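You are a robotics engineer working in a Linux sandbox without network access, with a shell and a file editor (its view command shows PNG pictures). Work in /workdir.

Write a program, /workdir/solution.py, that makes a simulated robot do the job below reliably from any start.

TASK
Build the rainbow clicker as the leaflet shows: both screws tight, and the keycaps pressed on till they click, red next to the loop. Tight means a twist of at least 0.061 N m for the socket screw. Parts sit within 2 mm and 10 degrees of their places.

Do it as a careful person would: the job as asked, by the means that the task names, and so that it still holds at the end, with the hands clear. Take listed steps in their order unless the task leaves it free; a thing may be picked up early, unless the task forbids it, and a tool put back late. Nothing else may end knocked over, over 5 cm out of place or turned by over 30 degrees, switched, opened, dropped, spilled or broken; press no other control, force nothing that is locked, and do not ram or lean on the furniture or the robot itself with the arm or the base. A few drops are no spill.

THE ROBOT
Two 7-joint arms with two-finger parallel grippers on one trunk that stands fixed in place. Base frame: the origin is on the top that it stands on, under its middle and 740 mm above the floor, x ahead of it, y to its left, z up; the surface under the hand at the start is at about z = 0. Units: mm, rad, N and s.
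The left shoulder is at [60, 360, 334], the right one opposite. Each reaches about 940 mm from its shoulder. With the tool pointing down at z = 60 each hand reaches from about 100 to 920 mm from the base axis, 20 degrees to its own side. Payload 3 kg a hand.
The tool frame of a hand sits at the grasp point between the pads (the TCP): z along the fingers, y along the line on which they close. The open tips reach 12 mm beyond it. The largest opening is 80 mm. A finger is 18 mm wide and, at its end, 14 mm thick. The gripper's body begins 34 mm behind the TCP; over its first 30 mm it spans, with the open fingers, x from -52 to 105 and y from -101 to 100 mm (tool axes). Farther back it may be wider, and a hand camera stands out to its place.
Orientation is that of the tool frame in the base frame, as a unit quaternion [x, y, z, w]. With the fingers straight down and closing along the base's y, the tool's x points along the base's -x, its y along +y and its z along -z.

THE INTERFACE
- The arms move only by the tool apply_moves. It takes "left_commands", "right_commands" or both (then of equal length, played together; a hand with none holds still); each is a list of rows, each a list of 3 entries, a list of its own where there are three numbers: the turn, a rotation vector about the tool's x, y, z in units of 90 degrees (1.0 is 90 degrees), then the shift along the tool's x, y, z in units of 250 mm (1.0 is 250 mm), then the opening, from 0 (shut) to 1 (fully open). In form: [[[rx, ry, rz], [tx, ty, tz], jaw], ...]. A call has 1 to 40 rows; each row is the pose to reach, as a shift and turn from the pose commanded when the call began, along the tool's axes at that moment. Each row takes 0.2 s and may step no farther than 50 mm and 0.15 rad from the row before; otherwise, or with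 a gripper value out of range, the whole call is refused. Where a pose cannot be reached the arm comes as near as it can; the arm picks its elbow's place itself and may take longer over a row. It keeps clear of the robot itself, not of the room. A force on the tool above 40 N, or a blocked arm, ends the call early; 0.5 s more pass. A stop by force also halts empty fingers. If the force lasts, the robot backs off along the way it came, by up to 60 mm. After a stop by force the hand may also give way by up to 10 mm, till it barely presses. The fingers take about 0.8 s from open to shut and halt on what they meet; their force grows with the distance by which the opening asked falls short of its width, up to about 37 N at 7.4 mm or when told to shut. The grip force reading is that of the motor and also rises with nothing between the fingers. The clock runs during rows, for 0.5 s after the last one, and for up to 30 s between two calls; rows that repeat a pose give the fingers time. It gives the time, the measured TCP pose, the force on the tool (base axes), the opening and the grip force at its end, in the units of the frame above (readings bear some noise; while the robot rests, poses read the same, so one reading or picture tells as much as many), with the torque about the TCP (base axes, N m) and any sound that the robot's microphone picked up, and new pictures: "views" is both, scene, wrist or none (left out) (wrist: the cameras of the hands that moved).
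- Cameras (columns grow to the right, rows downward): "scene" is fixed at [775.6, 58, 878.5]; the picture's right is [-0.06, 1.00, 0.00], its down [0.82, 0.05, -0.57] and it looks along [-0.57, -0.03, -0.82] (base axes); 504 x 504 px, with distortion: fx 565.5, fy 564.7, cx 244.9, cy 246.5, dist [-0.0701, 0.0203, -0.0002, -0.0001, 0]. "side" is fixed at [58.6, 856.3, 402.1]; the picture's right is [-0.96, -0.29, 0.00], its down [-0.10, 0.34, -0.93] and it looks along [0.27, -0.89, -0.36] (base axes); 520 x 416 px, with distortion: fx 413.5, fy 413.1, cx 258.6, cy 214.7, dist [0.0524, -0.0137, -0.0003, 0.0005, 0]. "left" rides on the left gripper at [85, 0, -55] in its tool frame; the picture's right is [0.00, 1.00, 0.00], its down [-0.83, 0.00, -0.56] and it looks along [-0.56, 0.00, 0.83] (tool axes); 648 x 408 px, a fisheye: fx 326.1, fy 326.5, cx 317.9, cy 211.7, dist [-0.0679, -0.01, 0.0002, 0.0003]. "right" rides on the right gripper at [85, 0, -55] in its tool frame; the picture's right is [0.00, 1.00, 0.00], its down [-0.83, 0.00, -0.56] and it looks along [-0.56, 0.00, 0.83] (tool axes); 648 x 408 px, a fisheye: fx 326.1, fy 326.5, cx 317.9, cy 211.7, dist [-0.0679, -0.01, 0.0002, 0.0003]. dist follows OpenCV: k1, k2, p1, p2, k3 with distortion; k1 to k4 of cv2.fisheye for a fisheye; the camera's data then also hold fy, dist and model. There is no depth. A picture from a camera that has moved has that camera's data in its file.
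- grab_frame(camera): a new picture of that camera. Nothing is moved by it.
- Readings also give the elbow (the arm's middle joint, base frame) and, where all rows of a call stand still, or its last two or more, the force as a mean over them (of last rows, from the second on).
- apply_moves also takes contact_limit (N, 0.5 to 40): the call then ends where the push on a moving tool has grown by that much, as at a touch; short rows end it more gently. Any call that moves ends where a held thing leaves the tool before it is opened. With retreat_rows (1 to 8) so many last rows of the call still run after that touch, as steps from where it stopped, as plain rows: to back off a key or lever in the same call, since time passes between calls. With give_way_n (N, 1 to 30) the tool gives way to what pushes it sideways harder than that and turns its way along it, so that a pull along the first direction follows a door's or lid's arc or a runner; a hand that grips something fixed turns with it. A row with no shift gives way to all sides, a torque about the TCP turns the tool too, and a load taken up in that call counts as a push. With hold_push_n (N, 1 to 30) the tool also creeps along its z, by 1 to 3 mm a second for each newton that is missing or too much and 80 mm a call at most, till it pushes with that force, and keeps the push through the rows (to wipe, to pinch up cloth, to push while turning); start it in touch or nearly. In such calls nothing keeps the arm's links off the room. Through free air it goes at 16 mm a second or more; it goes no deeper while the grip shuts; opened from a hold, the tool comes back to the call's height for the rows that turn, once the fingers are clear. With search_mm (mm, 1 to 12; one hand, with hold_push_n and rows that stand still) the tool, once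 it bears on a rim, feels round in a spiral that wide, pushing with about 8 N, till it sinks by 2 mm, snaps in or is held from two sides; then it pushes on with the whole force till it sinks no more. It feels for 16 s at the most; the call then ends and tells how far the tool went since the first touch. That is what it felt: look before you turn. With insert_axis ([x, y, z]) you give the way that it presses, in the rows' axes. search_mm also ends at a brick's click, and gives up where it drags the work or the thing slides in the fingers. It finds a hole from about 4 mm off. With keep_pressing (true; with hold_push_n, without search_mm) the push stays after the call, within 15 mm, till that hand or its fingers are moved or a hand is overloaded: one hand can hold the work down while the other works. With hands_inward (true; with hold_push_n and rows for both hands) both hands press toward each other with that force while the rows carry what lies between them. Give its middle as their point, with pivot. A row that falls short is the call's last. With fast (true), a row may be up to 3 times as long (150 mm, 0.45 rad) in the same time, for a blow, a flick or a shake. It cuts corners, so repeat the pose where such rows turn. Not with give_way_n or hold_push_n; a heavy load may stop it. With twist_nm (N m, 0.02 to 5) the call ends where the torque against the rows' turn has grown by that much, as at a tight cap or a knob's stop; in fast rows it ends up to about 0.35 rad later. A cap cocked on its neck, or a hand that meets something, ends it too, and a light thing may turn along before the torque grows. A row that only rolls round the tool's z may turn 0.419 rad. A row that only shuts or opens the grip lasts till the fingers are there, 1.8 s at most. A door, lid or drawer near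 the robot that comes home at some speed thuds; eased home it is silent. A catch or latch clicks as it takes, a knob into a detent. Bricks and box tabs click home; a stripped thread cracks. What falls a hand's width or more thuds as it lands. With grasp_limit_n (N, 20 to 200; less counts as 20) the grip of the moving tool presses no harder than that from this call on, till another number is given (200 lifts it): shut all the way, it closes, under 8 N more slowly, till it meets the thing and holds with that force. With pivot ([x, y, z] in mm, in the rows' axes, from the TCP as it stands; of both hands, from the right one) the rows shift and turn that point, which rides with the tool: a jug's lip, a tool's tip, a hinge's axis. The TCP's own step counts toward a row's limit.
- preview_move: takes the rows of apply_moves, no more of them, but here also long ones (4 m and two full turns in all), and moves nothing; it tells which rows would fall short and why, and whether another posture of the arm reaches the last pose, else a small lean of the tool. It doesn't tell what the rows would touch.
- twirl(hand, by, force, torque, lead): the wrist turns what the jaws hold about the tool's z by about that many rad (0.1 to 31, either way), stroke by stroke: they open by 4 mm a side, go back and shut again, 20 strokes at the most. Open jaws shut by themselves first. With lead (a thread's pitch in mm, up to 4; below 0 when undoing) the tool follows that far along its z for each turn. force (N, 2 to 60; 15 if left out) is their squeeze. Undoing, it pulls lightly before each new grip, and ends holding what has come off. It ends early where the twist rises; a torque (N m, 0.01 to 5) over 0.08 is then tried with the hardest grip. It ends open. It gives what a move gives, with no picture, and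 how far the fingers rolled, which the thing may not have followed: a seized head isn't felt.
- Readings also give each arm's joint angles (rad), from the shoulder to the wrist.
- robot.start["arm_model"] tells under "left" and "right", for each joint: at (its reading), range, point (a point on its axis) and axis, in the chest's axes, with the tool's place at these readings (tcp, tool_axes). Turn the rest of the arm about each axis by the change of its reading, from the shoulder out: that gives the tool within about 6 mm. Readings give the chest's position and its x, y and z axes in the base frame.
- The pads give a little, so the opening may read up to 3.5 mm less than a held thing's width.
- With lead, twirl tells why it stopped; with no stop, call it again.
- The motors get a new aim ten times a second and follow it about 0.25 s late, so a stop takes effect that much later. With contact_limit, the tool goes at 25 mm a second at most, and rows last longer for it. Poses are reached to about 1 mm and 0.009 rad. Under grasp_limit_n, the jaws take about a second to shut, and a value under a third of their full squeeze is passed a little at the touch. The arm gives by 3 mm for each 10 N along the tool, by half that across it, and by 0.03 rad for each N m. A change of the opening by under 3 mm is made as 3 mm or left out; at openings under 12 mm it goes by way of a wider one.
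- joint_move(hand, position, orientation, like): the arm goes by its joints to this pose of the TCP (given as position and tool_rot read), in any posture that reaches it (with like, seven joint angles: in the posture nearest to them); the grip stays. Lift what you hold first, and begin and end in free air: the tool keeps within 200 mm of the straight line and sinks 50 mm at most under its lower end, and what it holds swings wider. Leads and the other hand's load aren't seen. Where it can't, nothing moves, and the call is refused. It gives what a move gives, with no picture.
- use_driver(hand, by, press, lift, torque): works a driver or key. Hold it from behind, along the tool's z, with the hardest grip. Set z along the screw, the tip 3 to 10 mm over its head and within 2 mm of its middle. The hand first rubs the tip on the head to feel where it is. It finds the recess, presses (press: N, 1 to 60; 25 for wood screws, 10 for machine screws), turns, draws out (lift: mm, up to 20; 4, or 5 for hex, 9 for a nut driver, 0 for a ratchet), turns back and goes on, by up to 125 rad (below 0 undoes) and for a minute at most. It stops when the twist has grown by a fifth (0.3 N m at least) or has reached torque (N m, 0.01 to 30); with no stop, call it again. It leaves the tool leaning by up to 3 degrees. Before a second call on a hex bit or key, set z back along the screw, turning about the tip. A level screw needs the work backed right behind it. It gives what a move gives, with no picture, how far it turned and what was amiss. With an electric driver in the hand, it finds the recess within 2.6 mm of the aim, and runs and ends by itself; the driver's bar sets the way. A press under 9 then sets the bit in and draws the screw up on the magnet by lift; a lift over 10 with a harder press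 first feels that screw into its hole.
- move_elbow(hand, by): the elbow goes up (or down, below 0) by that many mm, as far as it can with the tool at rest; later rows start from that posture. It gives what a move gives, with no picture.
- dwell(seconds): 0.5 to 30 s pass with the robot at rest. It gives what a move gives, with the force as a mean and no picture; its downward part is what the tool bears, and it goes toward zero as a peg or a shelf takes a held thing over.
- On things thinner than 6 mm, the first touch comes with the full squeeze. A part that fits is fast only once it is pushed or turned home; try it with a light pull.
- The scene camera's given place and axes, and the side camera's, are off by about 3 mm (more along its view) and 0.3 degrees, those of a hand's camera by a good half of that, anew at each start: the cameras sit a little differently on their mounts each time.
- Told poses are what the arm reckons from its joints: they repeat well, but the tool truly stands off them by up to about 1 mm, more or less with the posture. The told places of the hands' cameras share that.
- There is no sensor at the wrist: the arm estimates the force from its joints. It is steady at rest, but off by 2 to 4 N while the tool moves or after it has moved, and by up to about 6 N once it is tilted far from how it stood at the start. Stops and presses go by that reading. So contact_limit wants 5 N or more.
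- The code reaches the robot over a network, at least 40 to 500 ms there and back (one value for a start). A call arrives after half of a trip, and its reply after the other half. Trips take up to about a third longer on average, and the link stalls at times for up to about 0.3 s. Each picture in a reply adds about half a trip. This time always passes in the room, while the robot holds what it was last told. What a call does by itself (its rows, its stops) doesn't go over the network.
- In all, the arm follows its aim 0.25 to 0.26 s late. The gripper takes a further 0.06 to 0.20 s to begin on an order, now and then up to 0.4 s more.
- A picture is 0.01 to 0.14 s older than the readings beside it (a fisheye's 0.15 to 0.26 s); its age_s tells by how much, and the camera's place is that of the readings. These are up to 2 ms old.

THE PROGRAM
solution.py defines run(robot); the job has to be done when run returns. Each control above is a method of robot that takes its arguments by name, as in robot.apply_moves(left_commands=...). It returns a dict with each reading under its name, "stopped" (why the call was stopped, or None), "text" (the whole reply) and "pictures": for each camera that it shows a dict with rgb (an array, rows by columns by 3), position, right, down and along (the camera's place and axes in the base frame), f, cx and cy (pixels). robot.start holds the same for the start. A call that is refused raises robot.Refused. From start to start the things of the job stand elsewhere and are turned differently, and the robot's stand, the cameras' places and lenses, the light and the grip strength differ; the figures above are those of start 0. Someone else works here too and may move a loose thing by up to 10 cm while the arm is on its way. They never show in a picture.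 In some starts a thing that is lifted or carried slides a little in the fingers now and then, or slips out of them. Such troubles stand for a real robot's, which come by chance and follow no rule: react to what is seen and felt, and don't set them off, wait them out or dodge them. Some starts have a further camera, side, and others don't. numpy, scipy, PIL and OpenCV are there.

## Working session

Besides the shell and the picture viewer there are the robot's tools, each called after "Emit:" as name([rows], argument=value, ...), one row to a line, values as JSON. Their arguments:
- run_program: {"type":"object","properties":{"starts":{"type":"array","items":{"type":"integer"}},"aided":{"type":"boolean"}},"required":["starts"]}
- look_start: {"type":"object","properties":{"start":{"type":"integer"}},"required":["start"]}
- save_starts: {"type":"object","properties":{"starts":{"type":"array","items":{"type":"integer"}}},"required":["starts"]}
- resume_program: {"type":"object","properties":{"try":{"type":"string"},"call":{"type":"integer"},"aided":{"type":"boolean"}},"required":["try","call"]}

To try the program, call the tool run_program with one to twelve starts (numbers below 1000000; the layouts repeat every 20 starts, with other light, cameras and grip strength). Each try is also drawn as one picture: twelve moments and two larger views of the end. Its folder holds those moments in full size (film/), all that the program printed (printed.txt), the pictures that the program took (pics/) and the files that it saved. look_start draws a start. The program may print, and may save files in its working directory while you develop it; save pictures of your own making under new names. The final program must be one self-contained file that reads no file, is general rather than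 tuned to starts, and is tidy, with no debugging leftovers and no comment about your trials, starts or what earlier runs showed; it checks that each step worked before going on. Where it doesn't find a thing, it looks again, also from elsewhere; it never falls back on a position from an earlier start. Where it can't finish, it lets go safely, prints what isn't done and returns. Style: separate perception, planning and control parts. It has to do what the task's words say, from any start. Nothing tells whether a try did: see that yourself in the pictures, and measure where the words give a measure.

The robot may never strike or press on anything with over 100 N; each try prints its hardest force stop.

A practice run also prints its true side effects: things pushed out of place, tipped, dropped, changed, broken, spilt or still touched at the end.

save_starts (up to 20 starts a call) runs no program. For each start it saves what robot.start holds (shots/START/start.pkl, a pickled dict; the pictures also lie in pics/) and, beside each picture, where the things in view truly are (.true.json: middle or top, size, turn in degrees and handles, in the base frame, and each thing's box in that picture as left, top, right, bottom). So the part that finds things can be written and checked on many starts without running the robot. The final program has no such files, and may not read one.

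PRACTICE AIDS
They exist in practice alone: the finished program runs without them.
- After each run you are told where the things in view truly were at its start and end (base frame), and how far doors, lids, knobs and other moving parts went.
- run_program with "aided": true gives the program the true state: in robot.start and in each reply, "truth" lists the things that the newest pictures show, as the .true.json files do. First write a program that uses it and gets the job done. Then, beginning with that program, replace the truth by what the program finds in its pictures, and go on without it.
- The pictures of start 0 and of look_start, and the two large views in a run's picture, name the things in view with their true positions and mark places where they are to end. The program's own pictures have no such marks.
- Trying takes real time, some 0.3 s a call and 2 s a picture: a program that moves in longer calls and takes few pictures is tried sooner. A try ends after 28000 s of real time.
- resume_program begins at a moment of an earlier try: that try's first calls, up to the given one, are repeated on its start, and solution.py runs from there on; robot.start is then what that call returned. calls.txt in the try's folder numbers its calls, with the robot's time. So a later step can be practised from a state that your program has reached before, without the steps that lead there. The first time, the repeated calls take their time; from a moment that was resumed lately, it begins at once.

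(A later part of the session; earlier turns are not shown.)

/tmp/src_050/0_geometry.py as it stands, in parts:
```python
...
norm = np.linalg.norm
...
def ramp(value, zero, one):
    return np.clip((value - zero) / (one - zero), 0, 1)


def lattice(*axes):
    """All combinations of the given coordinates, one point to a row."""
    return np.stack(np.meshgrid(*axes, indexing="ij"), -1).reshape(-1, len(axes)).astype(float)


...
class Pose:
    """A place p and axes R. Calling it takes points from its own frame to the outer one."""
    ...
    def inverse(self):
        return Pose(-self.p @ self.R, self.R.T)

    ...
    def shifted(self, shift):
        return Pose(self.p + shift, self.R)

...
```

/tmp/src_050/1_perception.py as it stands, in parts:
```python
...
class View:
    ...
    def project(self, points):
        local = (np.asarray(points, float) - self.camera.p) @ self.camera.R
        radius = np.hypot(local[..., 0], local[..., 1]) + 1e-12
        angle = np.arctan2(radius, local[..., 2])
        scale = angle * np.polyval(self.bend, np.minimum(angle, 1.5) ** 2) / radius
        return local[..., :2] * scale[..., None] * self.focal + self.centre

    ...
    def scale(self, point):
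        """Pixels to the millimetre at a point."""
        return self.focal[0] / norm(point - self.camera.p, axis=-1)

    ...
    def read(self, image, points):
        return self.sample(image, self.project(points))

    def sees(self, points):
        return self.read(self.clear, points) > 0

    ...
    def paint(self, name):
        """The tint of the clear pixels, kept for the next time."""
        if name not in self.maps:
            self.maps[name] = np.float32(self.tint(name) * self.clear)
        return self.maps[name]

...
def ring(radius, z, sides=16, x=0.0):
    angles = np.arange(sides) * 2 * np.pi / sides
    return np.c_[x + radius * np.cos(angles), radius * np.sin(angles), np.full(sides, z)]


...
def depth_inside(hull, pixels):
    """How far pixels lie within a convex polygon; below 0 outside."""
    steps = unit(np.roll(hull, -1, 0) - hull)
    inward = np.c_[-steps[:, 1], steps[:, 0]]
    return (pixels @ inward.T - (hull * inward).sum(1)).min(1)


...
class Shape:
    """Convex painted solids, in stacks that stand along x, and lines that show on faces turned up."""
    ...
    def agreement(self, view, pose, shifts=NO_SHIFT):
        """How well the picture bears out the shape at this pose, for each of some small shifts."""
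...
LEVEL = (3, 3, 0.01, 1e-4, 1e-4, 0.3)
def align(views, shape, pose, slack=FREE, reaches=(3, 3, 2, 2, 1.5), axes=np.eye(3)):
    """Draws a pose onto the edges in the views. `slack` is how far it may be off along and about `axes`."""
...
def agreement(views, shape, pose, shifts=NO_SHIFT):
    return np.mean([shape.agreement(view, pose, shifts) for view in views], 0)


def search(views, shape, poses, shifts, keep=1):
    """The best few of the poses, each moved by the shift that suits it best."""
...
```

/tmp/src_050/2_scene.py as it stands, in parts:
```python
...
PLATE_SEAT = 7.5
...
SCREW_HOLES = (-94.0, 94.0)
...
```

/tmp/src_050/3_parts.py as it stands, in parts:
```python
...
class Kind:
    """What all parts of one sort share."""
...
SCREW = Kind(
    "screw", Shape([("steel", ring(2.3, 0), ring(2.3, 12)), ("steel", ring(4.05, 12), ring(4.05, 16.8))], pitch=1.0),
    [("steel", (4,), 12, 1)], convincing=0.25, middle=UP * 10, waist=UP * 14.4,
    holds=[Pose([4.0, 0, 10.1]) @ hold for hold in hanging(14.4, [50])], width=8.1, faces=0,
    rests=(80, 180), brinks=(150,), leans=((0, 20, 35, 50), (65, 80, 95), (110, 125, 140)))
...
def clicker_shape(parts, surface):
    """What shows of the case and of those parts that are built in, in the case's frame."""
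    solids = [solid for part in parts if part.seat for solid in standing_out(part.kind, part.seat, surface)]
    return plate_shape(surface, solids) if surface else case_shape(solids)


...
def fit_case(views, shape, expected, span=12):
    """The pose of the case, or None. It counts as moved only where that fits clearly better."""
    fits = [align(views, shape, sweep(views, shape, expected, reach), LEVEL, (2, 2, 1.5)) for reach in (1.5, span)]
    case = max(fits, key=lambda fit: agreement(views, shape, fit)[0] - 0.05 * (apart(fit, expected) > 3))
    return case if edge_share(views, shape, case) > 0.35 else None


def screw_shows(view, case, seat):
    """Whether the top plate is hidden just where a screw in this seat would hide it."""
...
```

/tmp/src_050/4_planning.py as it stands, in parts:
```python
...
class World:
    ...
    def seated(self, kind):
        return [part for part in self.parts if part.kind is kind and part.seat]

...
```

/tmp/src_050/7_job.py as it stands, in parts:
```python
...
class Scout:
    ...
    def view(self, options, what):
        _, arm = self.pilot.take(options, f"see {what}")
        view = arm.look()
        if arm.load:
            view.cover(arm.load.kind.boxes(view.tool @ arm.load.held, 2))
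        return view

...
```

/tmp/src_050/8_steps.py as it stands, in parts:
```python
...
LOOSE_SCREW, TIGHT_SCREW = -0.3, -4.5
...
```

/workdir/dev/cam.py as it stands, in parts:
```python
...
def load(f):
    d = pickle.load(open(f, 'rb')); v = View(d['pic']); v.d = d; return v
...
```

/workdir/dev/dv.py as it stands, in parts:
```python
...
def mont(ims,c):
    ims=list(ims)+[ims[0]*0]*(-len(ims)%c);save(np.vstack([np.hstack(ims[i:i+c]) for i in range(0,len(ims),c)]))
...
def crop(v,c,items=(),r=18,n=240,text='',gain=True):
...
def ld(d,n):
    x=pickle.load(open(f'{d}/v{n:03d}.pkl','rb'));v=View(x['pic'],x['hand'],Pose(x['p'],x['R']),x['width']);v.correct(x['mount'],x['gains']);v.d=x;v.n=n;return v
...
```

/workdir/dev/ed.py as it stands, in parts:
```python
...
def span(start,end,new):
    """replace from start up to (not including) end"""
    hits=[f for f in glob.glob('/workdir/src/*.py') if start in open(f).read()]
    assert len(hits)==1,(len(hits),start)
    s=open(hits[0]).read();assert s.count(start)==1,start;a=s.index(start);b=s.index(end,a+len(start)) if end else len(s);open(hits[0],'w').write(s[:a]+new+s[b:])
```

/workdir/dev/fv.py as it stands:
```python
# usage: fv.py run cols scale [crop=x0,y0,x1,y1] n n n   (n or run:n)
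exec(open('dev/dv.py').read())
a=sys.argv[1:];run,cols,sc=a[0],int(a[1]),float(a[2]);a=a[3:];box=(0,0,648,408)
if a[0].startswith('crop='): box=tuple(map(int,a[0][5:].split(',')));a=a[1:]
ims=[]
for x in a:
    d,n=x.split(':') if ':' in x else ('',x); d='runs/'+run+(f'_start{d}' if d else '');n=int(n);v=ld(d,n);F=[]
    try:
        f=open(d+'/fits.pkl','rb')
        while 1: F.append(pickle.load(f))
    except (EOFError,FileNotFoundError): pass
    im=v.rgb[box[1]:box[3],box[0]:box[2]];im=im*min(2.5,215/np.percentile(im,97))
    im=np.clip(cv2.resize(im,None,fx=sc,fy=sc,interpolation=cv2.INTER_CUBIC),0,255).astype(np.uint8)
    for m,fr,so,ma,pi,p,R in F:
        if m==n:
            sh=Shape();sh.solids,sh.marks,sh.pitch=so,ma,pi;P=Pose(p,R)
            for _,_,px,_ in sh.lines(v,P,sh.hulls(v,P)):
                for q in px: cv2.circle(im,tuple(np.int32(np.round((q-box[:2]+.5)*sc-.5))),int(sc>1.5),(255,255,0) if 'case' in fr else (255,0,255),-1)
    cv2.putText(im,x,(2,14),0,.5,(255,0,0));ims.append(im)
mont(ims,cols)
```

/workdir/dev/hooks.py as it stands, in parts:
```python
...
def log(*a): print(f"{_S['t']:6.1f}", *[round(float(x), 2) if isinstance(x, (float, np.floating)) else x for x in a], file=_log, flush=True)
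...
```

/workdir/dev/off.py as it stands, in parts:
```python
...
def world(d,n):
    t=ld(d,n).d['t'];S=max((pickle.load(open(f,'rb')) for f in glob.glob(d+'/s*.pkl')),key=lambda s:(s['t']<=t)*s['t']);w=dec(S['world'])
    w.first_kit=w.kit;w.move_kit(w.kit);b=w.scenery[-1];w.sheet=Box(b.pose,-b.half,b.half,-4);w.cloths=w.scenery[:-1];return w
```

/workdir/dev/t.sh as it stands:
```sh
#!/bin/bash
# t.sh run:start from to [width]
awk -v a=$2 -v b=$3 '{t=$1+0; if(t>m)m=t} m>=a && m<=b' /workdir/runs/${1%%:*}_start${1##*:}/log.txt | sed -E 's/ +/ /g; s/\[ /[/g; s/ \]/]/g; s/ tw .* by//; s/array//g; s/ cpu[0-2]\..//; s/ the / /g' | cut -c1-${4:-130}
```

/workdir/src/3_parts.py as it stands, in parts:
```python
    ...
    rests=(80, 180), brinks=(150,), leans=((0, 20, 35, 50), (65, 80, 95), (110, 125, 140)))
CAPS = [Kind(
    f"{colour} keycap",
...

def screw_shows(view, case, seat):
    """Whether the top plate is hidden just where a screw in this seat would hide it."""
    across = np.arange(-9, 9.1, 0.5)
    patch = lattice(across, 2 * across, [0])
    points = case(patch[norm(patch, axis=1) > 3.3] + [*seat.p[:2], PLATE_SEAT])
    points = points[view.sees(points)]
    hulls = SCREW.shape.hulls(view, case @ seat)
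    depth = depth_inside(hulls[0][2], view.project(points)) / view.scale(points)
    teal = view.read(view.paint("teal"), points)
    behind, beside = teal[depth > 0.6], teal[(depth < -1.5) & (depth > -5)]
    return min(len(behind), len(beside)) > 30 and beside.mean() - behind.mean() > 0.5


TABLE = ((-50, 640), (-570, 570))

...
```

```bash
cd /workdir && dev/t.sh 050:116 1249 1800 170 | grep -v "    spin" | head -90
```

```text
1249.4 screw_shows v109 True TRUE [-0.3 0.8 -0.2] y27.0 t0
1249.4 STEP 10 tighten -94.0 real 1265
1262.9 take see screwdriver right c3 [403.2 -204.62 138.12] y120.0 t180.0 [-0. -0.1 0.5 2.8 0.1 0.4 1.4]
1267.8 take see screwdriver right c3 [403.2 -169.98 138.12] y-120.0 t180.0 [0.2 -0.1 0.3 2.8 0. 0.4 -0.6]
1271.7 take take screwdriver right c0 [393.2 -187.21 93.12] y-149.0 t180.0 [0.1 -0.1 0.3 2.8 0.1 0.4 -0.1]
1272.8 pick v112 d [-0.7 -0.15 -0.] [-0. -0. -0.5] ag0.71 es0.71 TRUE [-0.7 -0.3 -0.8] y-89.0 t0
1283.4 grip 23.5 [-0.2 1.1 1.1] 30.4
1291.8 STOP right held thing left tool None [0.1 1.3 2.5] 0.0
1291.8 SETBACK right arm was stopped: stopped in row 21 (right hand): held thing left tool; commanded pose is now measured one v112
1293.0 grip 0.0 [0.1 1.9 1.6] 21.2
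1306.8 take see screwdriver right c3 [393.2 -129.67 93.3] y-90.0 t120.0 [0.6 0.5 0.2 2.1 -0.7 1.5 -0.2]
1311.5 take see screwdriver right c3 [403.2 -169.98 138.12] y-120.0 t180.0 [0.3 -0.1 0.2 2.8 0. 0.4 -0.6]
1317.6 take see screwdriver right c2 [345.29 7.5 107.89] y180.0 t135.0 [0.5 0.5 0.3 2.1 0.4 1.2 0.5]
1322.0 take see screwdriver right c3 [309.58 42.5 138.14] y150.0 t180.0 [0.8 0.1 0.2 2.5 -0. 0.5 1.6]
1326.0 take see screwdriver right c1 [445.32 -30.27 68.07] y150.0 t165.0 [0.5 0.4 0.2 2.3 0.3 0.6 0.9]
1332.9 take see screwdriver right c10 [398.94 -3.5 75.12] y-30.0 t180.0 [0.2 0.4 0.5 2.4 -0.5 0.5 -1.4]
1380.9 take see screwdriver right c3 [413.2 -187.3 138.12] y180.0 t180.0 [-0.3 -0.1 0.7 2.7 0.1 0.5 0.4]
1385.8 take see screwdriver right c3 [383.2 -169.98 138.12] y-60.0 t180.0 [0. -0.1 0.5 2.8 0.1 0.4 -1.7]
1399.1 take see screwdriver left c0 [166.82 67.59 49.75] y150.0 t150.0 [-0.7 -0.7 2. 2.6 1.1 1.2 -0.2]
1400.3 elbow [-0.72 -0.68 1.96 2.6 1.06 1.17 -0.23] [-1.25 -0.3 2.43 2.65 0.69 0.85 0.02]
1409.8 take see screwdriver left c41 [191. 58.58 106.2] y-90.0 t165.0 [-1.1 0.1 2.3 2.8 -0.2 0.6 -3.3]
1411.0 fit screwdriver [129, 130] [130.24 170.36 11.9] y109.7 t90.0 s-0.13 True TRUE [192.2 -84.7 48.1] y61.0 t3
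1420.0 take see screwdriver left c1 [159.06 71.22 60.07] y150.0 t165.0 [-1.2 -0.1 2.4 2.8 0.6 0.5 0.2]
1425.7 take see screwdriver left c20 [193. 5.26 66.82] y90.0 t120.0 [-1.2 -0.8 2.5 2. 0.1 1.5 -0.4]
1427.0 fit screwdriver [131, 132] [129.02 172.16 11.9] y88.8 t90.0 s-0.14 True TRUE [192.7 -86.5 48.1] y61.0 t3
1432.9 SETBACK left arm fell short v132
1442.7 change True 10s
1448.2 take see screwdriver right c3 [410.52 -177.3 138.12] y-150.0 t180.0 [-0.5 -0.1 1. 2.7 0.2 0.5 -0.2]
1453.0 take see screwdriver right c4 [438.2 -129.67 93.3] y-90.0 t120.0 [0.1 0.8 0.8 2. -1. 1.8 -0.1]
1459.5 take see screwdriver right c2 [172.82 45. 49.75] y180.0 t150.0 [0.1 0.7 1. 2.5 -0.2 0.6 1.2]
1460.7 elbow [0.06 0.67 0.96 2.5 -0.2 0.55 1.18] [0.6 0.41 0.55 2.48 0.47 0.6 0.7]
1470.3 take see screwdriver right c3 [128. 70. 67.12] y90.0 t180.0 [0.4 0.4 0.8 2.5 -0.8 0.4 -2.7]
1471.4 fit screwdriver [135, 136] [119.74 180.64 11.9] y116.0 t90.0 s-0.09 True TRUE [186.3 -78. 48.1] y-14.0 t3
1495.5 take see screwdriver left c0 [156.82 91.59 49.75] y150.0 t150.0 [-0.6 -0.8 1.9 2.7 1.2 1.3 -0.3]
1496.7 elbow [-0.59 -0.8 1.89 2.67 1.17 1.25 -0.31] [-1.15 -0.28 2.34 2.73 0.72 0.82 -0.02]
1506.4 take see screwdriver left c41 [181. 82.58 106.2] y-90.0 t165.0 [-0.7 0.3 1.8 2.8 -0.6 0.7 -3.1]
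1507.6 fit screwdriver [137, 138] [124.75 121.62 0.12] y51.6 t0.0 s-0.13 True TRUE [181.3 -71.6 7.2] y-14.0 t3
1559.2 take see screwdriver right c3 [410.52 -197.3 138.12] y150.0 t180.0 [-0.1 -0.1 0.6 2.8 0.1 0.4 0.9]
1564.2 take see screwdriver right c3 [393.2 -167.3 138.12] y-90.0 t180.0 [0.1 -0.1 0.4 2.8 0.1 0.4 -1.1]
1569.8 take see screwdriver right c2 [160.82 69. 49.75] y180.0 t150.0 [0.6 0.5 0.6 2.4 0.4 0.6 0.8]
1578.6 take see screwdriver right c3 [116. 94. 67.12] y90.0 t180.0 [0.3 0.6 1. 2.4 -1.1 0.6 -2.5]
1579.8 fit screwdriver [149, 150] [119.07 172.33 46.39] y46.8 t123.6 s-0.09 False TRUE [186.9 -80.5 42.7] y-13.0 t2
1584.2 take see screwdriver right c3 [108. 96.68 67.12] y60.0 t180.0 [0.4 0.6 1. 2.4 -1. 0.6 -2.]
1592.4 take see screwdriver right c3 [138. 114. 67.12] y180.0 t180.0 [1.1 0.4 0.3 2.4 -0.3 0.4 1.6]
1593.7 fit screwdriver [151, 152] [118.31 185.37 11.9] y-100.0 t90.0 s-0.12 True TRUE [187.7 -84.7 48.1] y-13.0 t2
1600.5 take see screwdriver right c3 [403.2 -204.62 138.12] y120.0 t180.0 [0.5 -0.1 -0. 2.8 -0. 0.4 1.5]
1607.8 take see screwdriver right c3 [373.2 -187.3 138.12] y-0.0 t180.0 [0.9 -0.2 -0.5 2.9 -0.2 0.4 -2.5]
1615.5 take see screwdriver right c3 [98.68 104. 67.12] y30.0 t180.0 [1. 0.3 0.4 2.5 -0.4 0.4 -1.9]
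1621.3 take see screwdriver right c3 [116. 134. 67.12] y-90.0 t180.0 [1.4 0.4 0.1 2.4 -0.1 0.4 -0.1]
1622.5 fit screwdriver [155, 156] [118.47 179.35 -30.89] y-44.9 t59.8 s-0.12 False 
1627.9 take see screwdriver right c1 [151.55 114. 60.07] y180.0 t165.0 [1.3 0.4 0. 2.4 0.5 0.5 0.9]
1635.2 take see screwdriver right c21 [154.7 62.44 111.12] y30.0 t180.0 [0.9 0.1 0.5 2.6 -0.2 0.4 -2.2]
1636.4 fit screwdriver [157, 158] [119.82 191.29 11.9] y-100.3 t90.0 s-0.10 True TRUE [187.2 -90.6 48.1] y-13.0 t2
1689.1 take see screwdriver right c4 [348.2 -129.67 93.3] y-90.0 t120.0 [0.3 0.6 0.7 2.2 -0.8 1.6 -0.]
1694.2 take see screwdriver right c3 [375.88 -177.3 138.12] y-30.0 t180.0 [-0.1 -0.2 0.7 2.8 0.2 0.4 -2.3]
1699.3 STOP right force on tool passed its limit at 79 N (the readings are from after stop) None [0.7 -0.2 3.9] 79.9
1699.3 SETBACK right arm was stopped: stopped in row 6 (right hand): force on tool passed its limit at 79 N (the readings are from after stop); commanded pose is now meas
1714.7 fit_case v171 None None
1714.7 SETBACK cannot find case v171
1732.2 take see screwdriver right c4 [383.05 -114.89 93.3] y-120.0 t120.0 [0.2 0.7 0.6 1.9 -0.5 1.7 0.1]
1739.2 take see screwdriver right c4 [460.99 -214.71 93.3] y120.0 t120.0 [-0.4 0.5 0.4 2.3 0.8 1.2 0.5]
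1745.3 take see screwdriver right c2 [358.82 -21. 57.75] y180.0 t150.0 [0.1 0.5 0.6 2.3 0. 0.8 0.7]
1754.2 take see screwdriver right c3 [314. 4. 75.12] y90.0 t180.0 [-0.4 0.8 1.2 2.5 -1.2 0.8 -3.]
1755.5 elbow [-0.39 0.78 1.2 2.46 -1.18 0.78 -2.97] [0.21 0.33 0.66 2.54 -0.48 0.4 -3.42]
1764.6 take see screwdriver right c1 [241.55 -28. 68.07] y180.0 t165.0 [0.9 0.1 0.2 2.7 0.5 0.4 0.6]
1770.1 STOP right force on tool passed its limit at 50 N (the readings are from after stop) None [0.1 0.2 0.6] 79.9
1770.1 SETBACK right arm was stopped: stopped in row 11 (right hand): force on tool passed its limit at 50 N (the readings are from after stop); commanded pose is now mea
1784.8 fit_case v179 None None
1784.8 SETBACK cannot find case v179
```

```bash
cd /workdir && python - <<'EOF'
import pickle
for n in (112,113,114,115,116,117,118,119,126):
    x=pickle.load(open(f'runs/050_start116/v{n:03d}.pkl','rb'))
    print(n,x['t'],[(t['name'][:10],t['centre'],t['yaw'],t['tilt']) for t in x['truth'] if t['name'] in('hex screwdriver','top plate')])
EOF
grep -n "" runs/050_start116/calls.txt | awk '$0 ~ /12[789][0-9]\./' | cut -c1-200 | tail -14; python dev/fv.py 050 3 0.6 116:112 116:113 116:114 116:115 116:116 116:118
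```

```text
112 1272.8 [('top plate', [256.0, 46.0, 28.0], -89.0, 0), ('hex screwd', [393.0, -187.0, 60.0], -89.0, 0)]
113 1308.0 [('top plate', [189.0, 273.0, 28.0], -91.0, 0), ('hex screwd', [322.0, 33.0, 60.0], 61.0, 3)]
114 1312.7 [('top plate', [189.0, 273.0, 28.0], -91.0, 0), ('hex screwd', [322.0, 33.0, 60.0], 61.0, 3)]
115 1318.8 [('top plate', [189.0, 273.0, 28.0], -91.0, 0), ('hex screwd', [322.0, 33.0, 60.0], 61.0, 3)]
116 1323.2 [('top plate', [189.0, 273.0, 28.0], -91.0, 0), ('hex screwd', [322.0, 33.0, 60.0], 61.0, 3)]
117 1327.3 [('top plate', [189.0, 273.0, 28.0], -91.0, 0), ('hex screwd', [322.0, 33.0, 60.0], 61.0, 3)]
118 1334.2 [('top plate', [189.0, 273.0, 28.0], -91.0, 0), ('hex screwd', [322.0, 33.0, 60.0], 61.0, 3)]
119 1339.6 [('top plate', [189.0, 273.0, 28.0], -91.0, 0)]
126 1371.8 [('top plate', [189.0, 273.0, 28.0], -91.0, 0), ('hex screwd', [322.0, 33.0, 60.0], 61.0, 3)]
633:633 1271.7 s apply_moves
634:634 1272.8 s apply_moves
635:635 1274.6 s apply_moves
636:636 1278.0 s apply_moves
637:637 1279.2 s apply_moves
638:638 1280.5 s apply_moves
639:639 1281.8 s apply_moves
640:640 1283.4 s apply_moves
641:641 1285.4 s apply_moves
642:642 1286.3 s preview_move
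643:643 1291.8 s apply_moves
644:644 1293.0 s apply_moves
645:645 1294.4 s apply_moves
646:646 1295.8 s apply_moves
```

View /workdir/pics/a.png

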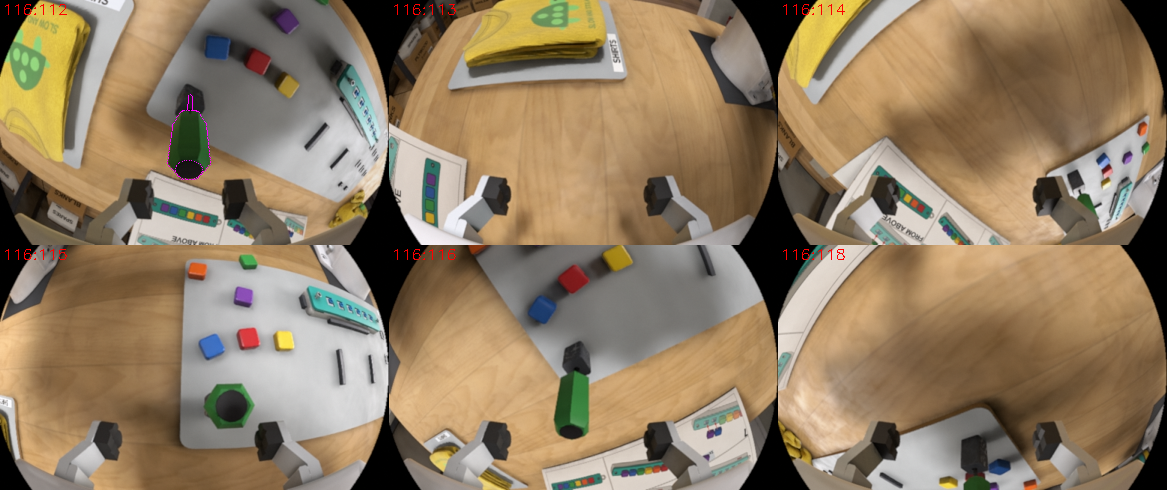

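```bash
cd /workdir && dev/t.sh 050:123 639 900 170 | grep -v "press" | head -50; python dev/fv.py 050 4 1.5 crop=230,110,430,300 123:79 123:80 123:81 123:82 113:112 127:110 129:87 129:91
```

```text
 648.6 take see screwdriver right c3 [452.24 -336.04 135.18] y120.0 t180.0 [-0.2 -0.1 0.3 2.8 0. 0.4 1.1]
 652.2 take see screwdriver right c3 [452.24 -301.4 135.18] y-120.0 t180.0 [-0.1 -0. 0.2 2.7 0. 0.5 -0.9]
 655.4 take take screwdriver right c0 [442.03 -318.18 90.18] y-145.8 t180.0 [-0.1 -0.1 0.2 2.8 0. 0.4 -0.5]
 656.2 pick v78 d [-0.79 0.19 0.] [0. -0. 0.8] ag0.72 es0.69 TRUE [-0.8 -1.1 -0.8] y-84.0 t0
 665.0 grip 23.4 [-1.8 -2.9 1.3] 43.3
 673.8 take bring screwdriver to its place right c32 [276.4 -4.4 115.19] y171.0 t180.0 [0.7 -0. 0.3 2.7 0. 0.5 -3.2]
 674.6 fit_driver v79 (([0., 0., 0.]), ([0., 0., 0.]), 'TRUE [0.1 0.4 -0.8] y120.0 t0')
 674.6 fit_case v79 [0.06 -0.79 0.5] ag0.62 es0.63
 684.4 fit_case v80 [0.07 1.03 -0.37] ag0.51 es0.70
 684.4 tip [0.67 0. 85.22] -> [4.64 0.7 84.92]
 688.4 SETBACK key misses screw v80
 689.2 grip 23.4 [-1.3 -0.6 1.9] 43.0
 695.6 take bring screwdriver to its place right c32 [276.44 -4.51 115.02] y171.0 t177.2 [0.7 -0. 0.3 2.6 0. 0.5 -3.2]
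 696.4 fit_driver v81 (([-5.39, -0.06, 0.]), ([3.1, 1.8, 0.]), 'TRUE [-0.1 1. -0.5] y120.0 t3')
 696.4 fit_case v81 [-0.55 -0.71 0.15] ag0.65 es0.64
 706.0 fit_case v82 [-0.23 0.58 -0.27] ag0.51 es0.71
 706.0 tip [-0.74 0.76 85.18] -> [0.79 0.76 85.16]
 715.6 spin [-95.6 0.8 17.8] 17.9 -> [-93.6 -0.1 10.4] [-0. -1. -1.] 4.34 
 728.9 spin [-94.6 0.1 9.] 0.9 -> [-94.3 0.2 8.6] [-1. -0. -1.] 4.34 
 738.7 spin [-93.9 -0.1 7.9] 0.9 -> [-94. -0.3 7.2] [-2. -1. -1.] 4.34 
 749.3 spin [-94.2 -0.3 7.5] 1.0 -> [-94.2 -0.1 7.4] [-3. -0. -1.] 4.34 
 762.3 spin [-94.6 -0.2 7.3] 0.7 -> [-94.2 0.2 7.3] [-0. -1. 3.] 4.35 
 769.0 SETBACK key misses screw v82
 769.8 grip 23.4 [-2.5 -3. 2.4] 42.8
 781.0 take reach holder right c-9 [442.73 -318.37 90.34] y-144.5 t179.5 [-0. -0.1 0.1 2.8 0. 0.5 -0.5]
 781.9 fit_driver v83 (([0., 0., 0.]), ([0., 0., 0.]), 'TRUE [-0. -0.2 -0.9] y-84.0 t1')
 781.9 stow v83 d [-0.41 -0.01 -0.] [0. 0. -0.] ag0.06 es0.87 
 798.7 take see screwdriver right c3 [459.89 -308.47 135.18] y-150.0 t180.0 [0. -0. 0.1 2.7 0. 0.5 -0.4]
 802.7 take see screwdriver right c4 [432.42 -246.06 90.36] y-120.0 t120.0 [0.3 0.5 0.3 2.1 -0.6 1.5 -0.2]
 807.0 take take screwdriver right c0 [442.95 -318.4 90.18] y-144.3 t180.0 [0. -0.1 0.1 2.8 0. 0.5 -0.5]
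 807.8 pick v86 d [-0.35 0.09 0.] [-0. -0. -0.6] ag0.71 es0.72 TRUE [-0.3 -0.7 -0.8] y-85.0 t0
 815.6 grip 23.4 [0.2 -0.6 1.6] 43.3
 824.3 take bring screwdriver to its place right c32 [275.94 -3.65 114.69] y171.0 t179.9 [0.7 -0. 0.3 2.7 -0. 0.5 -3.2]
 825.2 fit_driver v87 (([0., 0., 0.]), ([0., 0., 0.]), 'TRUE [-0.4 -0.2 -0.3] y120.0 t0')
 825.2 fit_case v87 [-0.51 0.31 -1.06] ag0.59 es0.64
 834.7 fit_case v88 [-0.08 -0.15 -0.28] ag0.51 es0.73
 834.7 tip [0.23 -0. 84.72] -> [1.9 0.3 84.43]
 839.5 SETBACK key misses screw v88
 840.3 grip 23.4 [-1.6 -3.8 -0.1] 43.0
 846.3 take bring screwdriver to its place right c32 [278.23 -2.85 114.42] y171.0 t178.8 [0.7 -0. 0.3 2.7 0. 0.5 -3.2]
 847.1 fit_driver v89 (([0., 0., 0.]), ([0., 0., 0.]), 'TRUE [-0.2 -0.4 -0.4] y120.0 t1')
 847.1 fit_case v89 [0.08 0.36 0.34] ag0.62 es0.65
 856.7 fit_case v90 [-0.03 -0.53 -0.38] ag0.51 es0.67
 856.7 tip [1.9 0.3 84.43] -> [0.12 0.5 84.44]
 866.2 spin [-94.1 -0. 11.6] 0.7 -> [-94.3 0.2 10.7] [-2. -0. 0.] 4.34 
 878.9 spin [-93.7 -0.1 10.1] 3.6 -> [-95.1 0.2 9.4] [-2. -1. -1.] 4.35 
 884.6 SETBACK key misses screw v90
 885.5 grip 23.4 [-2.3 2.6 1.7] 42.9
 896.5 take reach holder right c-9 [442.35 -318.65 89.62] y-144.5 t179.7 [-0.1 -0.1 0.2 2.8 0. 0.5 -0.5]
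 897.4 fit_driver v91 (([0., 0., 0.]), ([0., 0., 0.]), 'TRUE [-0.3 0.5 -0.7] y-84.0 t0')
```

View /workdir/pics/a.png

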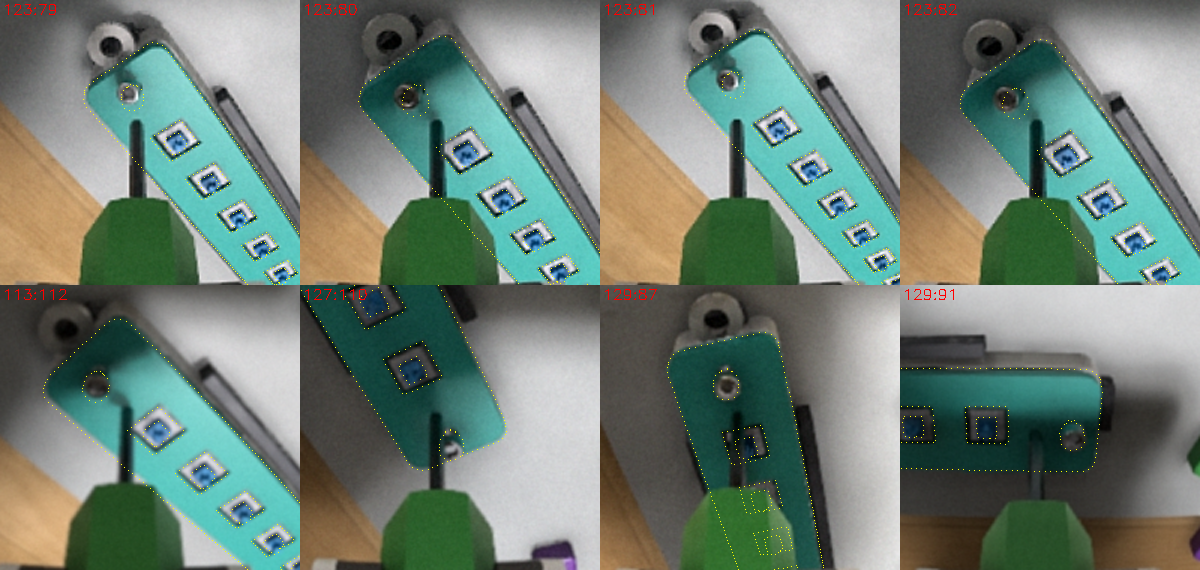

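```bash
cd /workdir && dev/t.sh 050:123 500 545 170 | tail -14; grep -h "screw_shows.*True" runs/0{37,39,47,49,50}*/log.txt | sed -E 's/.*TRUE \[(.*)\] y.* t([0-9]+)/\2 \1/' | awk '{print "t"$1, "dz"int($4+0.5)}' | sort | uniq -c | sort -rn | tr '\n' ';'; echo; grep -B1 "key misses" runs/0{39,47,49,50}*/log.txt | grep " tip " | sed -E 's/ +/ /g' | cut -c6-120;  grep -h " tip " runs/0{39,47,49,50}*/log.txt | wc -l
```

```text
 500.2 grip 7.0 [0. -0.8 3.6] 43.0
 506.0 take bring screw to its place left c-8 [270.15 -12.01 46.09] y55.5 t129.9 [1.8 0.6 -0.5 2.2 -0.4 1. -0.5]
 507.7 fit_hold v62 d [0.51 0.02 -0.25] [-0. 0. -0.] ag0.64 es0.90 TRUE [0.6 0.1 -0.3] y-106.0 t1
 507.7 fit_case v62 [1.03 0.44 -0.05] ag0.12 es0.92
 513.8 press 5.86 went 5.5 to 37.52 [-1.2 -0.3 2.8] 7.0
 517.6 screw_shows v63 False TRUE [-1.3 2. 0.7] y-65.0 t16
 520.9 take see screw left c26 [312.72 21.53 93.3] y-60.0 t165.0 [1.1 0.2 -0.1 2.5 0. 0.7 -3.3]
 521.8 screw_shows v64 True TRUE [-1.3 2. 0.7] y-65.0 t16
 521.8 STEP 9 build_in screw real 595
 528.1 take see screw left c1 [474.78 163.06 49.13] y-120.0 t165.0 [1.2 0.5 -0.7 2.4 1.1 0.7 0.6]
 531.8 take see screw left c5 [506.97 139.18 56.18] y120.0 t180.0 [1.1 0.5 -0.6 2.4 0.6 0.4 -1.]
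 536.2 take see screw left c15 [463.18 85.03 56.18] y30.0 t180.0 [1.1 0.4 -0.4 2.4 0.4 0.4 -2.3]
 537.0 fit screw [65, 66, 67] [451.37 142.98 -0.56] y-44.0 t80.0 s0.52 True TRUE [-0.3 -0.2 -0.9] y136.0 t80
 537.0 SETBACK found no way to take screw v67
     70 t0 dz0;     11 t0 dz1;      1 t26 dz1;      1 t16 dz1;
039_start53/log.txt- 714.7 tip [-0.1 -0. 84.54] -> [ 3.42 3.4 84.37]
050_start123/log.txt- 684.4 tip [ 0.67 0. 85.22] -> [ 4.64 0.7 84.92]
050_start123/log.txt- 834.7 tip [ 0.23 -0. 84.72] -> [ 1.9 0.3 84.43]
050_start123/log.txt- 950.6 tip [-0.32 0. 84.72] -> [-10.49 0.8 84.27]
050_start123/log.txt- 975.1 tip [-3.87 0.9 85.11] -> [ 0.3 1.49 84.52]
050_start123/log.txt-1041.1 tip [ 0.18 0. 84.84] -> [-0.56 0.2 85.23]
050_start123/log.txt-1062.6 tip [-0.56 0.2 85.23] -> [-0.58 0.2 84.93]
050_start123/log.txt-1493.6 tip [ 0.56 -0. 84.75] -> [ 0.42 0.2 84.83]
050_start123/log.txt-1516.5 tip [ 0.42 0.2 84.83] -> [ 0.37 0.8 84.73]
050_start129/log.txt-1045.5 tip [-5.88 -0.51 82.98] -> [-0.93 0.49 83.4 ]
100
```

```bash
cd /workdir && cat > /tmp/t6.py <<'EOF'
exec(open('/workdir/dev/off.py').read())
import re
def screw_cover(view, case, seat, pose):
    across = np.arange(-10, 10.1, 0.5)
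    patch = lattice(2*across, 2 * across, [0])
    patch = patch[norm(patch, axis=1) > 3.3] + [*seat.p[:2], PLATE_SEAT]
    points = case(patch[(np.abs(patch[:,:2])<(103,18)).all(1)])
    points = points[view.sees(points)]
    hulls = SCREW.shape.hulls(view, case @ pose)
    depth = np.max([depth_inside(h[2], view.project(points)) for h in hulls],0) / view.scale(points)
    teal = view.read(view.paint("teal"), points)
    behind, beside = teal[depth > 0.3], teal[(depth < -0.3) & (depth > -3)]
    return beside.mean() - behind.mean() if min(len(behind), len(beside)) > 15 else 0
HEAD=Shape([("steel", ring(4.05, 12), ring(4.05, 16.8))],[ring(2.2,16.8,6)], pitch=1.0)
ims=[];R=[]
for d in sorted(glob.glob('runs/0[345]*_start*')):
    if int(d[5:8])<37: continue
    for m in re.finditer(r'screw_shows v(\d+) (\w+) TRUE \[(.*)\] y.* t(\d+)',open(d+'/log.txt').read()):
        n=int(m[1]);v=ld(d,n);w=world(d,n);case=Pose(*v.d['case']);off=np.array(m[3].split(),float)
        T=[t for t in v.d['truth'] if t['name']=='socket screw']
        x=min(SCREW_HOLES,key=lambda x:min(norm(case([x,0,8.1])+off-t['centre']) for t in T));seat=Pose([x,0,LOOSE_SCREW])
        c2=fit_case([v],clicker_shape(w.parts,PLATE_SEAT),case)
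        if c2 is None: print('nocase',d,n);continue
        sh=lattice(*[np.arange(-6,6.1,.5)]*2,[0]);s=agreement([v],HEAD,c2@seat,sh);p=align([v],HEAD,(c2@seat).shifted(sh[s.argmax()]),LEVEL,(2,1.5))
        o=p.p-c2(seat.p);R.append((int(m[4]),norm(off),norm(o),s.max(),m[2],d[5:],n))
        if int(m[4])>0 and norm(off)<8 or norm(o)>1 and norm(off)<8: ims.append(crop(v,c2([x,0,12]),[(HEAD,p)],r=14,n=160,text=f'{d[5:8]}:{n} t{m[4]} {norm(o):.1f} {s.max():.2f}'))
G=np.array([r[2:4] for r in R if r[0]==0 and r[1]<4]);print(len(G),np.percentile(G,[0,10,50,90,97,100],axis=0).T)
for r in R:
    if r[0]>0 and r[1]<15: print(r[0],np.round(r[1:4],2),r[4:])
print('gone',np.sort([r[3] for r in R if r[1]>=15])[::-1][:12])
mont(ims[:24],8)
EOF
time python /tmp/t6.py
```

```text
Traceback (most recent call last):
  File "/tmp/t6.py", line 18, in <module>
    for m in re.finditer(r'screw_shows v(\d+) (\w+) TRUE \[(.*)\] y.* t(\d+)',open(d+'/log.txt').read()):
                                                                              ~~~~^^^^^^^^^^^^^^
FileNotFoundError: [Errno 2] No such file or directory: 'runs/038_start29/log.txt'

real	0m0.361s
user	0m0.525s
sys	0m0.028s
```

View /workdir/pics/a.png

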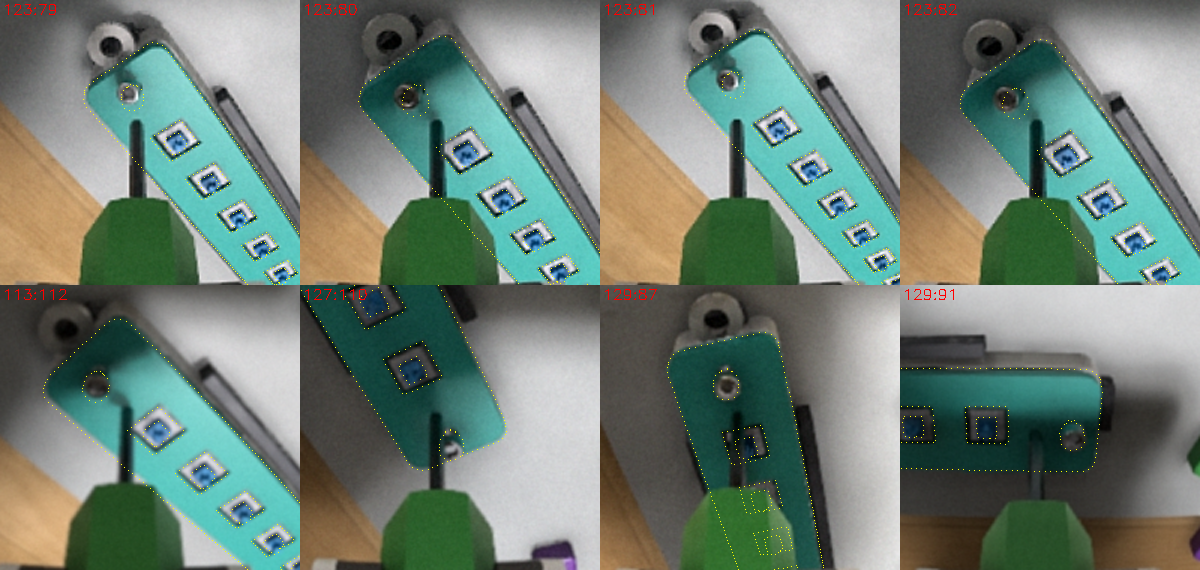

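```bash
cd /workdir && sed -i "s/if int(d\[5:8\])<37: continue/if int(d[5:8])<37 or not glob.glob(d+'\/s8.pkl'): continue/" /tmp/t6.py && time python /tmp/t6.py
```

```text
nocase runs/049_start100 209
nocase runs/049_start100 210
nocase runs/049_start100 211
nocase runs/049_start100 212
nocase runs/049_start100 213
nocase runs/049_start100 214
nocase runs/049_start100 215
nocase runs/049_start100 232
nocase runs/049_start100 233
nocase runs/049_start100 234
nocase runs/049_start100 235
nocase runs/049_start100 236
nocase runs/049_start100 237
nocase runs/049_start100 238
nocase runs/049_start100 239
nocase runs/049_start100 260
nocase runs/049_start100 261
nocase runs/049_start100 262
nocase runs/049_start100 264
nocase runs/049_start100 265
nocase runs/049_start100 266
nocase runs/049_start101 97
nocase runs/049_start101 98
nocase runs/049_start101 99
nocase runs/049_start101 102
nocase runs/049_start101 103
nocase runs/049_start101 116
nocase runs/049_start101 117
nocase runs/049_start101 118
nocase runs/049_start101 119
nocase runs/049_start101 120
nocase runs/049_start101 121
nocase runs/049_start101 122
nocase runs/049_start101 123
nocase runs/049_start106 234
nocase runs/049_start106 235
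nocase runs/049_start106 236
nocase runs/049_start106 237
nocase runs/049_start106 238
nocase runs/049_start106 239
nocase runs/049_start106 240
nocase runs/049_start106 241
nocase runs/049_start106 262
nocase runs/049_start106 263
nocase runs/049_start106 264
nocase runs/049_start106 265
nocase runs/049_start106 266
nocase runs/049_start106 267
nocase runs/049_start106 268
nocase runs/049_start106 269
nocase runs/049_start106 288
nocase runs/049_start106 289
nocase runs/049_start106 290
nocase runs/049_start106 291
nocase runs/049_start106 292
nocase runs/049_start106 293
nocase runs/049_start106 294
nocase runs/049_start109 151
nocase runs/049_start109 152
nocase runs/049_start109 153
nocase runs/049_start109 154
nocase runs/049_start109 156
nocase runs/049_start109 157
nocase runs/049_start109 158
nocase runs/049_start109 212
nocase runs/049_start109 213
nocase runs/049_start109 214
nocase runs/049_start109 215
nocase runs/049_start109 216
nocase runs/049_start109 217
nocase runs/049_start109 218
nocase runs/049_start109 241
nocase runs/049_start109 242
nocase runs/049_start109 243
nocase runs/049_start109 244
nocase runs/049_start109 245
nocase runs/049_start109 246
nocase runs/049_start109 247
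nocase runs/049_start109 248
177 [[0.02 0.28 0.68 1.34 1.98 3.04]
 [0.37 0.45 0.55 0.68 0.73 0.75]]
26 [1.58 5.74 0.53] ('False', '049_start104', 84)
26 [1.58 4.33 0.5 ] ('False', '049_start104', 85)
26 [1.58 4.25 0.44] ('True', '049_start104', 86)
16 [2.49 3.87 0.6 ] ('False', '050_start123', 63)
16 [2.49 4.13 0.4 ] ('True', '050_start123', 64)
gone []
real	1m32.747s
user	1m29.669s
sys	0m3.232s
```

View /workdir/pics/a.png

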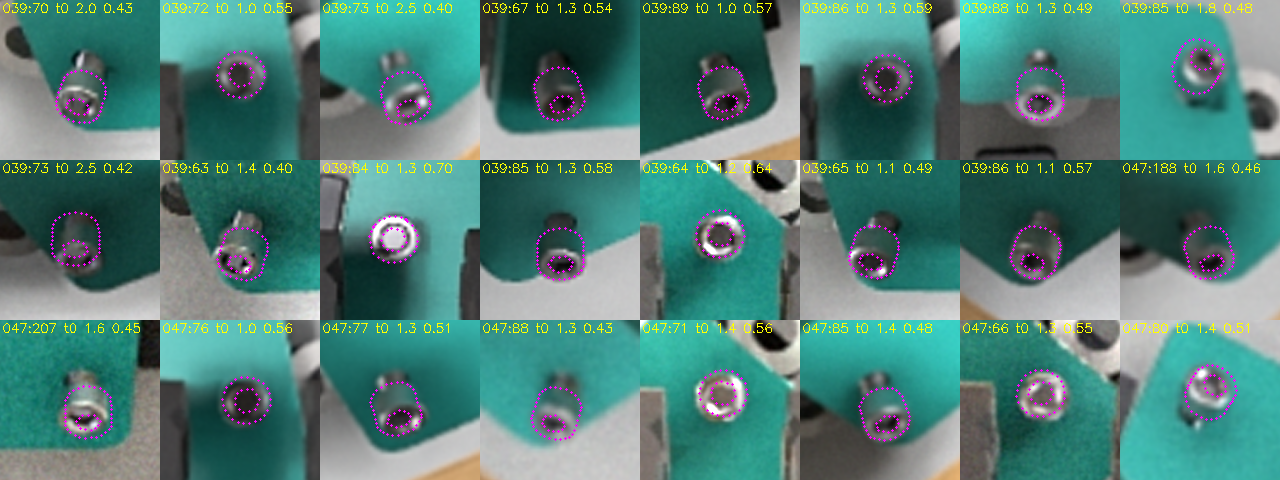

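```bash
cd /workdir && cat > /tmp/e8.py <<'EOF'
import sys; sys.path.insert(0,'dev'); from ed import *
span('def screw_shows(view, case, seat):','TABLE = (','''def head_contrast(view, case, pose):
    """How much less of the top plate shows where a screw's head in this pose would hide it than round about."""
    patch = lattice(np.arange(78, 103, 0.5), np.arange(-18, 18.1, 0.5), [PLATE_SEAT])
    patch = patch[norm(patch - [SCREW_HOLES[1], 0, PLATE_SEAT], axis=1) > 3.1]
    points = case(patch * [np.sign(case.inverse(pose.p)[0]), 1, 1])
    points = points[view.sees(points)]
    depth = depth_inside(SCREW_HEAD.hulls(view, pose)[0][2], view.project(points)) / view.scale(points)
    teal = view.read(view.paint("teal"), points)
    behind, beside = teal[depth > 0.5], teal[(depth < -1) & (depth > -5)]
    return (beside.mean() - behind.mean()) * ramp(len(behind), 10, 50) if min(len(behind), len(beside)) else 0.0


def screw_lean(views, case, seat):
    """The level way from a seat's axis to the head of the screw in it, however far that is in; None if it is empty."""
    across = np.arange(-6, 6.1, 0.5)
    pose, = search(views, SCREW_HEAD, [case @ seat], lattice(across, across, np.arange(-4.5, 1.1)))
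    pose = align(views, SCREW_HEAD, pose, (3, 3, 0.5, 1e-4, 1e-4, 1e-4), (2, 1.5))
    if max(head_contrast(view, case, pose) for view in views) < 0.5:
        return None
    return (pose.p - case(seat.p)) * [1, 1, 0]


''')
rep('''CAPS = [Kind(''','''SCREW_HEAD = Shape(SCREW.shape.solids[1:], [ring(2.2, 16.8, 6)], pitch=1.0)
CAPS = [Kind(''')
EOF
python /tmp/e8.py; cat > /tmp/t7.py <<'EOF'
exec(open('/workdir/dev/off.py').read())
import re
R=[];N=[];box=[]
_h=head_contrast
def head_contrast(*a): box.append(_h(*a));return box[-1]
for d in sorted(glob.glob('runs/0[345]*_start*')):
    if int(d[5:8])<37 or not glob.glob(d+'/s9.pkl'): continue
    L=open(d+'/log.txt').read();M={int(m[1]):m for m in re.finditer(r'screw_shows v(\d+) (\w+) TRUE \[(.*)\] y.* t(\d+)',L)}
    for n,m in M.items():
        if n+1 not in M: continue
        w=world(d,n)
        if not w.surface: continue
        V=[ld(d,n),ld(d,n+1)];case=Pose(*V[0].d['case']);off=np.array(m[3].split(),float)
        T=[t for t in V[0].d['truth'] if t['name']=='socket screw']
        x=min(SCREW_HOLES,key=lambda x:min(norm(case([x,0,8.1])+off-t['centre']) for t in T))
        c2=fit_case(V,clicker_shape(w.parts,PLATE_SEAT),case)
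        box.clear();o=screw_lean(V,c2,Pose([x,0,LOOSE_SCREW]));R.append((int(m[4]),-1 if o is None else norm(o),max(box)))
        if not w.seated(SCREW):
            for v in V:
                if v.sees(c2([-x,0,10])) and v.scale(c2([-x,0,10]))>1.2: box.clear();screw_lean([v],c2,Pose([-x,0,LOOSE_SCREW]));N.append(max(box))
    m=re.search(r'sits v(\d+).*\n.*STEP 8',L)
    if m:
        v=ld(d,int(m[1]));w=world(d,int(m[1])+1);c2=fit_case([v],clicker_shape(w.parts,PLATE_SEAT),Pose(*v.d['case']))
        for x in SCREW_HOLES:
            if c2 and v.sees(c2([x,0,10])): box.clear();screw_lean([v],c2,Pose([x,0,LOOSE_SCREW]));N.append(max(box))
R=np.array(R);print(len(R),np.percentile(R[R[:,0]==0,1:],[0,3,10,50,90,97,100],axis=0).T,R[R[:,0]>0]);print(len(N),np.sort(N)[::-1][:15])
EOF
time python /tmp/t7.py
```

```text
90 [[0.02 0.09 0.23 0.66 1.09 1.37 1.59]
 [0.55 0.69 0.9  0.99 1.   1.   1.  ]] [[26.    5.64  0.98]
 [26.    5.27  0.92]
 [16.    3.83  0.99]]
93 [0.2  0.14 0.14 0.13 0.1  0.09 0.08 0.07 0.06 0.05 0.01 0.01 0.01 0.01 0.01]
real	1m31.719s
user	1m30.174s
sys	0m1.746s
```

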